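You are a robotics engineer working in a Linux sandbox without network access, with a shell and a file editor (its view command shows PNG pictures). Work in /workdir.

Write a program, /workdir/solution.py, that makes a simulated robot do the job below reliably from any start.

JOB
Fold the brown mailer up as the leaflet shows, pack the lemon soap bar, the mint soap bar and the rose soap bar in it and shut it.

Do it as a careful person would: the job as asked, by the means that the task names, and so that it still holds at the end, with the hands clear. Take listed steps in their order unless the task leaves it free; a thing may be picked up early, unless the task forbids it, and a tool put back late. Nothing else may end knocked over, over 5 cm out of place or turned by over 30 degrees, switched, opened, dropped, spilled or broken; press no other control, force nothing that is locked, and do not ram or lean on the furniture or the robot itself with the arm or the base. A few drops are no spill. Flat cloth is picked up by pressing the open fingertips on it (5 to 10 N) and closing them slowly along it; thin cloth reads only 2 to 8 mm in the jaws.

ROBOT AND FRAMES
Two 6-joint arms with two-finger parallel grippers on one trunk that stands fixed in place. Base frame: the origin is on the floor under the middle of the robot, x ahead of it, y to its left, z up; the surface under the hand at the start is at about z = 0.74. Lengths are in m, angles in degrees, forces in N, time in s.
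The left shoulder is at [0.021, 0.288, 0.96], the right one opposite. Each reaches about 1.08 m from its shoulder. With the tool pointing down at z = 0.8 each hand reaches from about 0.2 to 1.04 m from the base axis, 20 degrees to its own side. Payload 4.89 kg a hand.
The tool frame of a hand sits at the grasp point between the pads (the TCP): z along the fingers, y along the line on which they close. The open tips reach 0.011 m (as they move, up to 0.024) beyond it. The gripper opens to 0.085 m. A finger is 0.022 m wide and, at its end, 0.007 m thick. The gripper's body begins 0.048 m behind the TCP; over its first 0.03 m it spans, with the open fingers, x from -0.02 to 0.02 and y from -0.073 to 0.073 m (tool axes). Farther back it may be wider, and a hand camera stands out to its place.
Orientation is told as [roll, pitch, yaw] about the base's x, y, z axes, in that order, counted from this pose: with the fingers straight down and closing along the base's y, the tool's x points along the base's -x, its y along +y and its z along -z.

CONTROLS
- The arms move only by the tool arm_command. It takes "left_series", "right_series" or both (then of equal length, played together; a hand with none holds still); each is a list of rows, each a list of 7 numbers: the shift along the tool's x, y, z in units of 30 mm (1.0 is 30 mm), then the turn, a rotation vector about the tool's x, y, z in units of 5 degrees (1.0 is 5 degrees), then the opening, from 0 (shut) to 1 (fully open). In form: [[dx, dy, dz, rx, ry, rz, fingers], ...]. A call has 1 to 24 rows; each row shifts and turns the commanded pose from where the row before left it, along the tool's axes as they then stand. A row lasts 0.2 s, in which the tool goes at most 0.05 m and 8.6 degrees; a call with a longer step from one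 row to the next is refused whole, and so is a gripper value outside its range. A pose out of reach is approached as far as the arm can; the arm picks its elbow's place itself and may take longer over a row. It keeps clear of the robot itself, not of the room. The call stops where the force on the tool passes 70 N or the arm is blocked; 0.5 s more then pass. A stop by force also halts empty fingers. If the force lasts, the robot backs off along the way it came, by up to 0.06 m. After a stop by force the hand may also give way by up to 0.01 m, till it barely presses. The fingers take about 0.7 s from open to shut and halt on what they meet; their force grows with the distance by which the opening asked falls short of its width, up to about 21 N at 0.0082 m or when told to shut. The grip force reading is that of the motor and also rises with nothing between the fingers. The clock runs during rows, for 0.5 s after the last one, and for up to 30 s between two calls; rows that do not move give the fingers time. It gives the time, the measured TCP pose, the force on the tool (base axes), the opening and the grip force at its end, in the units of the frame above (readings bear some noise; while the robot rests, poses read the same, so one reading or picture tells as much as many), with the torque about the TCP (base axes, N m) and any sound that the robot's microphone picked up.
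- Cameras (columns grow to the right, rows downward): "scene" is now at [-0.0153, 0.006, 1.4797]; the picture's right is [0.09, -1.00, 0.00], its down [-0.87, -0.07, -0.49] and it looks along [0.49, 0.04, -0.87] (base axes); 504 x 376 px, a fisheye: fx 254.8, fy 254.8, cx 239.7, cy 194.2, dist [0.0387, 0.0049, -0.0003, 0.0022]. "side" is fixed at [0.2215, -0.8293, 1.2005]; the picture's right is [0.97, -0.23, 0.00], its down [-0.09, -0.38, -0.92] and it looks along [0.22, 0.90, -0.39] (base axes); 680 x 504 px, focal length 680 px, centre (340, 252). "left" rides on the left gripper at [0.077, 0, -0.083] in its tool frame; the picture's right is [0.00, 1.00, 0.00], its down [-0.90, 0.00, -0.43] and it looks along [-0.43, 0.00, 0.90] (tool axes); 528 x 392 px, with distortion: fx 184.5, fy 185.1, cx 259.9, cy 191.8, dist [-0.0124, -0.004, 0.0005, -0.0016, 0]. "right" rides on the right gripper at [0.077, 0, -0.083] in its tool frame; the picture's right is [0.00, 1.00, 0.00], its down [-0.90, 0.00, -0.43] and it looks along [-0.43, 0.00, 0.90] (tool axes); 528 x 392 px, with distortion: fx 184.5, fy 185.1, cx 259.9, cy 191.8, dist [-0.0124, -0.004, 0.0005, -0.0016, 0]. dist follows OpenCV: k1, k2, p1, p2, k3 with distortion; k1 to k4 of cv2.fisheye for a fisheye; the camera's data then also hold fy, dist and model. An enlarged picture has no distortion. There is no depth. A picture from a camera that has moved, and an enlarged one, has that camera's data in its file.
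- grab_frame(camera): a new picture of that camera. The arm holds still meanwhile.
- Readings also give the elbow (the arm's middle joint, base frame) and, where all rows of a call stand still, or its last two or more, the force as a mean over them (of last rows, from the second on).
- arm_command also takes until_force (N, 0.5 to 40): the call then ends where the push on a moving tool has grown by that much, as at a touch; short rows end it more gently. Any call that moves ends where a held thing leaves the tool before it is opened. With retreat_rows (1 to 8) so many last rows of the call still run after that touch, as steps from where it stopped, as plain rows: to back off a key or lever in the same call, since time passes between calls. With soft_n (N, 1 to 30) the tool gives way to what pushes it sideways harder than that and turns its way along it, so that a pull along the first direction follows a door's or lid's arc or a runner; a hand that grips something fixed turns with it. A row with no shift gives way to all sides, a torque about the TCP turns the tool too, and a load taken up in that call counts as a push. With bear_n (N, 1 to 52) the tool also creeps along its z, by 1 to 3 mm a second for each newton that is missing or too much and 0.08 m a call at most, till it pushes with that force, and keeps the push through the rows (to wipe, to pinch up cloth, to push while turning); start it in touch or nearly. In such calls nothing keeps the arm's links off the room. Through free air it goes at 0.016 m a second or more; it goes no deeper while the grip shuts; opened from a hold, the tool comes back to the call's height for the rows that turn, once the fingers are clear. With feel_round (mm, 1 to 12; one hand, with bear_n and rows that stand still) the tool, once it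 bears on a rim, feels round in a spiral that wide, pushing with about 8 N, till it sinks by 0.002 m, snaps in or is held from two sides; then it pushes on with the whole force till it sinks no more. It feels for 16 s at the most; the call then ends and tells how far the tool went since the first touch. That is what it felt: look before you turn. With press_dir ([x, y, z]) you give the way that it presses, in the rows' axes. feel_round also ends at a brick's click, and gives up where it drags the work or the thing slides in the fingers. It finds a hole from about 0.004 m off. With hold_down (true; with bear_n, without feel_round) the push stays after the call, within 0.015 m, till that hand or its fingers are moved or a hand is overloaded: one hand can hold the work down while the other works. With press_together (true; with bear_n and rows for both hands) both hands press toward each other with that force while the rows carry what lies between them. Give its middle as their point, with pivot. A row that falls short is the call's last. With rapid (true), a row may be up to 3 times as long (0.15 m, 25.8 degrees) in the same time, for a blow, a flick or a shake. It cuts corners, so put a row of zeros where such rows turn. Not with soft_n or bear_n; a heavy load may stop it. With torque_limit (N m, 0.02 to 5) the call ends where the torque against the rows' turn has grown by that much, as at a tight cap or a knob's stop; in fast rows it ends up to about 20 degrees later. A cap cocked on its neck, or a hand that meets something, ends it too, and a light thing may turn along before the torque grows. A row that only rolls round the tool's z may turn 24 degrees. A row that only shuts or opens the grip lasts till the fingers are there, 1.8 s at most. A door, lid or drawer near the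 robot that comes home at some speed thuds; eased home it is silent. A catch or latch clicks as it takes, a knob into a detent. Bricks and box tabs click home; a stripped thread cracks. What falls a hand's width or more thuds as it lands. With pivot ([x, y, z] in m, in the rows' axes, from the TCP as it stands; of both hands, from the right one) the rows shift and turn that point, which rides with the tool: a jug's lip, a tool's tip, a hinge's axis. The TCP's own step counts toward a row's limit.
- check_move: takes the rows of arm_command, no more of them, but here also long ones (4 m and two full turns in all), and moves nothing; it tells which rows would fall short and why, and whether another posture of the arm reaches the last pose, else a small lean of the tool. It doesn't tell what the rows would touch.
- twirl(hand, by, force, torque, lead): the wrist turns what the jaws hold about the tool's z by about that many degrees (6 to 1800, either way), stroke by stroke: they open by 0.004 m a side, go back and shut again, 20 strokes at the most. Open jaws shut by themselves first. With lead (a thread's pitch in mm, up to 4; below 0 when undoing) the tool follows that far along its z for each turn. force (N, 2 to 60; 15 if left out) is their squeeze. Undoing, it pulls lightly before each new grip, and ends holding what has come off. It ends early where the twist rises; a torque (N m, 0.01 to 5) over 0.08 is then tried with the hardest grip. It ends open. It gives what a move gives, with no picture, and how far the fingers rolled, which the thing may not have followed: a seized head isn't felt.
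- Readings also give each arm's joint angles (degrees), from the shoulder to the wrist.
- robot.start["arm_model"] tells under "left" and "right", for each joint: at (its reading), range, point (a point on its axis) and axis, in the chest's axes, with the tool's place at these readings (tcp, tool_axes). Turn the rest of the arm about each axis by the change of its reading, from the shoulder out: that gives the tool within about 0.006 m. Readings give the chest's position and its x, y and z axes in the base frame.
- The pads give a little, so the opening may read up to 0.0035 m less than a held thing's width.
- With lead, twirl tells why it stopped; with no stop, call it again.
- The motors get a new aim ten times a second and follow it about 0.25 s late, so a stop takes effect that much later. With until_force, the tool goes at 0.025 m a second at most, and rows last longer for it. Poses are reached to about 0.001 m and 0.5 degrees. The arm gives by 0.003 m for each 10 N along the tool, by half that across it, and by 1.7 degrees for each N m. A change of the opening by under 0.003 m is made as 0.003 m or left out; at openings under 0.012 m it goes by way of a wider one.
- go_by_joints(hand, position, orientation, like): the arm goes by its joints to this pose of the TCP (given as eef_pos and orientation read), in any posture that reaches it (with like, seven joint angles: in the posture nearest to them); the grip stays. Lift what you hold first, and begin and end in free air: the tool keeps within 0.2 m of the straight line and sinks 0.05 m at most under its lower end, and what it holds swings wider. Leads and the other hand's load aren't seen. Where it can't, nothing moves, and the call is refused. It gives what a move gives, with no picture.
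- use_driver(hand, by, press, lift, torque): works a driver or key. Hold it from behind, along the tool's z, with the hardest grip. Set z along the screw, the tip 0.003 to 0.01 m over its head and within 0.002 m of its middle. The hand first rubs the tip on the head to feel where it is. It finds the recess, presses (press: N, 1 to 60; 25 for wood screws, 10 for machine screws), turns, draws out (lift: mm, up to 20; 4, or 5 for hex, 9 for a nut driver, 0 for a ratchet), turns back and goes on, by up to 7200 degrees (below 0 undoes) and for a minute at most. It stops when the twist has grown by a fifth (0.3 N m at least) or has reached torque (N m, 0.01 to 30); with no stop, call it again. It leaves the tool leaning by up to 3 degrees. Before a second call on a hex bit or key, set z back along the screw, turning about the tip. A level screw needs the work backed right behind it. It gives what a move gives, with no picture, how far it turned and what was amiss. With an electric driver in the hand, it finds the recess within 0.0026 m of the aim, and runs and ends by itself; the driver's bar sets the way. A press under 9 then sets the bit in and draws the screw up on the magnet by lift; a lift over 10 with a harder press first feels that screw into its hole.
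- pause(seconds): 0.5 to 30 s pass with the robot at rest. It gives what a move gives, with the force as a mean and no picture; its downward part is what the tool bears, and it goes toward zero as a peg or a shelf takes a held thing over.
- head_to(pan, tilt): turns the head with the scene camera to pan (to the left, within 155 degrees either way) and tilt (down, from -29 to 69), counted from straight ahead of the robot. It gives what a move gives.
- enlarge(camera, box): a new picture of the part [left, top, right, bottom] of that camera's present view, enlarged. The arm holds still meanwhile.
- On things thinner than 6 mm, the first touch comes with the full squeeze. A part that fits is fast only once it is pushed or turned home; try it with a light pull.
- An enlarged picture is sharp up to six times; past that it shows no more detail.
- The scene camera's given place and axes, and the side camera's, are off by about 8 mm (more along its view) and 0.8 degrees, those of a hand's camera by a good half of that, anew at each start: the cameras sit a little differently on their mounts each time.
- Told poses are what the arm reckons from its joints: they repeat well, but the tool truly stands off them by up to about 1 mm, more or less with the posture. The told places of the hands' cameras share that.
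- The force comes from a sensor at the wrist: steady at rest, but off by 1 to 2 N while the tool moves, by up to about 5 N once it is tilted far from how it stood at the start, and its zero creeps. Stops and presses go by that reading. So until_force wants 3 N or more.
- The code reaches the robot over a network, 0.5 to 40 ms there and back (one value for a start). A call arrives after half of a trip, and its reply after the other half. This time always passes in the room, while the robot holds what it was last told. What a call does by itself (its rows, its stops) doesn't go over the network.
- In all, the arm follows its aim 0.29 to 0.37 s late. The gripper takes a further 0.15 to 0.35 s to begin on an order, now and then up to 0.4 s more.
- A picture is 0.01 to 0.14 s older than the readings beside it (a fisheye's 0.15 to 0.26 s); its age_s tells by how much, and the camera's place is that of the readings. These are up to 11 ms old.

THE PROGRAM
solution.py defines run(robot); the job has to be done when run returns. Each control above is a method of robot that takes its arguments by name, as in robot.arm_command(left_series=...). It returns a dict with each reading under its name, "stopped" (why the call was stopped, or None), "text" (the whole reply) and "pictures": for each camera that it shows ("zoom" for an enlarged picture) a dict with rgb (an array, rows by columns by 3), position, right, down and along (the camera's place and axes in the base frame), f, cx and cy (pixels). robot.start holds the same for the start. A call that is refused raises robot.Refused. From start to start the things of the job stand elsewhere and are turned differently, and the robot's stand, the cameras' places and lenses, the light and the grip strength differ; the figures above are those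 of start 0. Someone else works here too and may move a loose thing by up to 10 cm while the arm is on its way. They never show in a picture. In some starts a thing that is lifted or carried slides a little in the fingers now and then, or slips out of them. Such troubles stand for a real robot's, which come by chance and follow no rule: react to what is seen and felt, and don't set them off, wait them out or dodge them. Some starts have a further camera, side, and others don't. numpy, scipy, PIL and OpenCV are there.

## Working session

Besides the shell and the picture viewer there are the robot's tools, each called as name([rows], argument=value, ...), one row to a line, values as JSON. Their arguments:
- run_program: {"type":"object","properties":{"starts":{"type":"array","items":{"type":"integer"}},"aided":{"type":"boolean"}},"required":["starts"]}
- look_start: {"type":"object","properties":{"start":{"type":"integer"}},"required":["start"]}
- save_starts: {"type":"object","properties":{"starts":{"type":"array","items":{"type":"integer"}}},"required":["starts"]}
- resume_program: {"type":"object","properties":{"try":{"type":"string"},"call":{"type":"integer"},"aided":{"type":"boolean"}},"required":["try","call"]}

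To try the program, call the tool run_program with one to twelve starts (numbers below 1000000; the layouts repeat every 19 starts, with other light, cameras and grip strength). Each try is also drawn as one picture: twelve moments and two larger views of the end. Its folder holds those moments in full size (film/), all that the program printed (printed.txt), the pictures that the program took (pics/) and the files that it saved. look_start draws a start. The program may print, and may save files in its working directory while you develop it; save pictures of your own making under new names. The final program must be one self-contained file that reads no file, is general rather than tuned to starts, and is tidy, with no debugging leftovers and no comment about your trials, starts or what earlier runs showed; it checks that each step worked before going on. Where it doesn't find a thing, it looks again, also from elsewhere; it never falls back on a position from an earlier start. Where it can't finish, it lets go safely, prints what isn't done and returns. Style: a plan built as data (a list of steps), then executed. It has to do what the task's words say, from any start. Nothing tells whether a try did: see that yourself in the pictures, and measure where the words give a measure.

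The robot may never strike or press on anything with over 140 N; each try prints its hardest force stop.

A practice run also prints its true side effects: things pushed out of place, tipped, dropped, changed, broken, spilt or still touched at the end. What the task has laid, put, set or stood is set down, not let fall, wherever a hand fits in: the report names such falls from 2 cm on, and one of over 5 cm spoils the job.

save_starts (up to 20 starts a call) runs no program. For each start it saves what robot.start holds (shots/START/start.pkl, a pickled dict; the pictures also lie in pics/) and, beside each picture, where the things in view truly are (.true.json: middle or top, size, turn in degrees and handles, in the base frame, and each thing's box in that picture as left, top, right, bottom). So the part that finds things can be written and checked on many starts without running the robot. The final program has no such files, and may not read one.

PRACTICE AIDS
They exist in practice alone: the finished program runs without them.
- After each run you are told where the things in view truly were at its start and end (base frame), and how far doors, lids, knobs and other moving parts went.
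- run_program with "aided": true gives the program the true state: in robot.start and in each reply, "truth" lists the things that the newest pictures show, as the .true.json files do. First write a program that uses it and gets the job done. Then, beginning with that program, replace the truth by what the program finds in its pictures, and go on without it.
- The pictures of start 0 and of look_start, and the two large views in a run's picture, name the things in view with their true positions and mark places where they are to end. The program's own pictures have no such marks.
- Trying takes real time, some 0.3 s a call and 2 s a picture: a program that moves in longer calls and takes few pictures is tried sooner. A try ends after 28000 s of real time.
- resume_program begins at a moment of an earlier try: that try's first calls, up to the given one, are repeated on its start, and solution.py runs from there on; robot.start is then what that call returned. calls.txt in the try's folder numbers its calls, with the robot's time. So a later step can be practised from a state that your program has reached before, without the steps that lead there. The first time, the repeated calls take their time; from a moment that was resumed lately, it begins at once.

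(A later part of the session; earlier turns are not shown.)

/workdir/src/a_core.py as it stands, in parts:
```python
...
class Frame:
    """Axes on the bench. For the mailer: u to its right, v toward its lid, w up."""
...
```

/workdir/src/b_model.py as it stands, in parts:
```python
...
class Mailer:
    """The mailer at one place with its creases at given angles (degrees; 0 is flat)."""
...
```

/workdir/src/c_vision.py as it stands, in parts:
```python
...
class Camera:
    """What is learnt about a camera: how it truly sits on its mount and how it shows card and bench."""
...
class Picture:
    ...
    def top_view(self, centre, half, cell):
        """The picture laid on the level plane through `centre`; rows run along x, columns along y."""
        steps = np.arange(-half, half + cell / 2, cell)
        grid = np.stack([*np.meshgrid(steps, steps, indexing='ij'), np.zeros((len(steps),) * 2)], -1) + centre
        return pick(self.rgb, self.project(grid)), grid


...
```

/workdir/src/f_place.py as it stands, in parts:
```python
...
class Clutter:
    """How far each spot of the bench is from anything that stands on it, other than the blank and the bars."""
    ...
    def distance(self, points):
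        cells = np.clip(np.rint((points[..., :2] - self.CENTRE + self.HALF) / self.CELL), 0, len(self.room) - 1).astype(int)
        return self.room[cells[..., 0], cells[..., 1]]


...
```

```bash
cd /workdir && dev/l 1 250
```

```text
runs/062_start1
 159 r 77.0,18.3,42.5 F -1,0,1 w40.3 l -20.4,1.0,5.0 F -1,-2,24 | BW=88 FW=90 LBE=92 LFE=91 M0.5,0.5/-0.1 RBE=91 RFE=91 RIW=127 ROW=88 RWT=8 lemo(-262,182,8/47) mint(256,55,8/64) rose(249,374,8/7)
 160 r 79.2,20.9,38.7 F -2,-0,2 w35.6 l -20.4,1.0,5.0 F -1,-2,24 | RIW=134
 161 r 81.8,21.2,34.2 F -3,-0,0 w29.9 l -20.4,1.1,5.0 F -1,-2,24 | RIW=141 ROW=90
 162 r 83.0,21.2,32.4 F -5,-2,2 w25.5 l -20.4,1.1,5.0 F -1,-2,23 | RIW=138 RWT=17
 163 r 84.9,21.4,29.9 F -4,-2,4 w22.1 l -20.2,1.1,5.0 F -1,-2,23 | RIW=134 RWT=27
 164 r 86.3,21.4,27.6 F -3,-1,4 w17.9 l -20.2,1.1,5.0 F -0,-2,23 | RIW=129 RWT=38
   (165 stopped in row 1 (right hand): the held thing left the tool; the commanded )
 166 r 89.3,20.8,25.3 F -3,-1,0 w15.6 l -20.4,1.4,4.7 F 3,-4,27 | M1.8,0.8/0.1 RIW=126 RWT=46
 167 l -21.0,-0.0,245.5 F 1,1,-1 | M3.2,1.0/-0.1
   (168 left hand out of reach, approached as far as the arm can: row 9 (row 9: the arm would meet the robot's body; short by 0.)
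rees)
right_eef_pos: [0.3556, -0.0637, 0.7848]
right_orientation: [0.1, -36.0, -10.5]
right_force: [0.1, 0.3, 0.5]
right_torque: [-0.05, 0.01, -0.03]
right_grip_width: 0.0161
right_grasp_force: 1.6
right_joint angles: [48.9, 29.9, 0.0, 137.6, 187.9, 120.3, 53.8]
right_elbow: [0.1941, -0.256, 1.3291]
left joints allow a turn about the tool's z of: [110.0, -20.0]
chest position: [0.0001, 0.0, 0.9599]
chest axes: [[1.0, 0.0001, 0.0], [-0.0001, 1.0, 0.0], [0.0, 0.0, 1.0]]
head pan, tilt: [0.0, 60.0]
[178.5 240.1 993.7]
[278.6 240.6 993.7]
ALL BW=88 FW=90 LBE=92 LFE=91 RBE=91 RFE=91 RIW=126 ROW=90 RWT=46
END 407.6
180 407.6 s arm_command
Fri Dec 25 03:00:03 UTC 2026
```

```bash
cd /workdir && cat > dev/t7.py <<'E'
import pickle, glob, sys, time
for f in sorted(glob.glob('/workdir/src/[a-f]_*.py')): exec(open(f).read())
from PIL import Image
def load(f):
    p = pickle.load(open(f, 'rb')); cam = Camera(p['camera']); vars(cam).update(p['cams'][p['camera']]); return Picture(cam, p), p
ims = []
for d in sys.argv[1:]:
    S = pickle.load(open(d + '/s01.pkl', 'rb')); pic, p = load(d + '/v029.pkl'); vars(pic.camera).update(S['cams']['scene'])
    M = Mailer(Frame(*S['mailer'][0])); bars = {n: Frame(*b) for n, b in S['bars'].items()}
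    C = Clutter(pic, M, bars)
    view, grid = pic.top_view(np.array([450, 0, 740.]), 600, 2); view = np.uint8(view); free = C.distance(grid) > 0
    view[~free] = view[~free] // 2 + np.uint8([110, 0, 0])
    ims.append(view[::-1, ::-1][70:470].copy())
Image.fromarray(np.vstack([np.hstack(ims[i:i + 3]) for i in range(0, len(ims), 3)])).save('pics/r.png')
E
python3 dev/t7.py runs/057_start{1,4,6,10,13,18}
```

```text
(no output)
```

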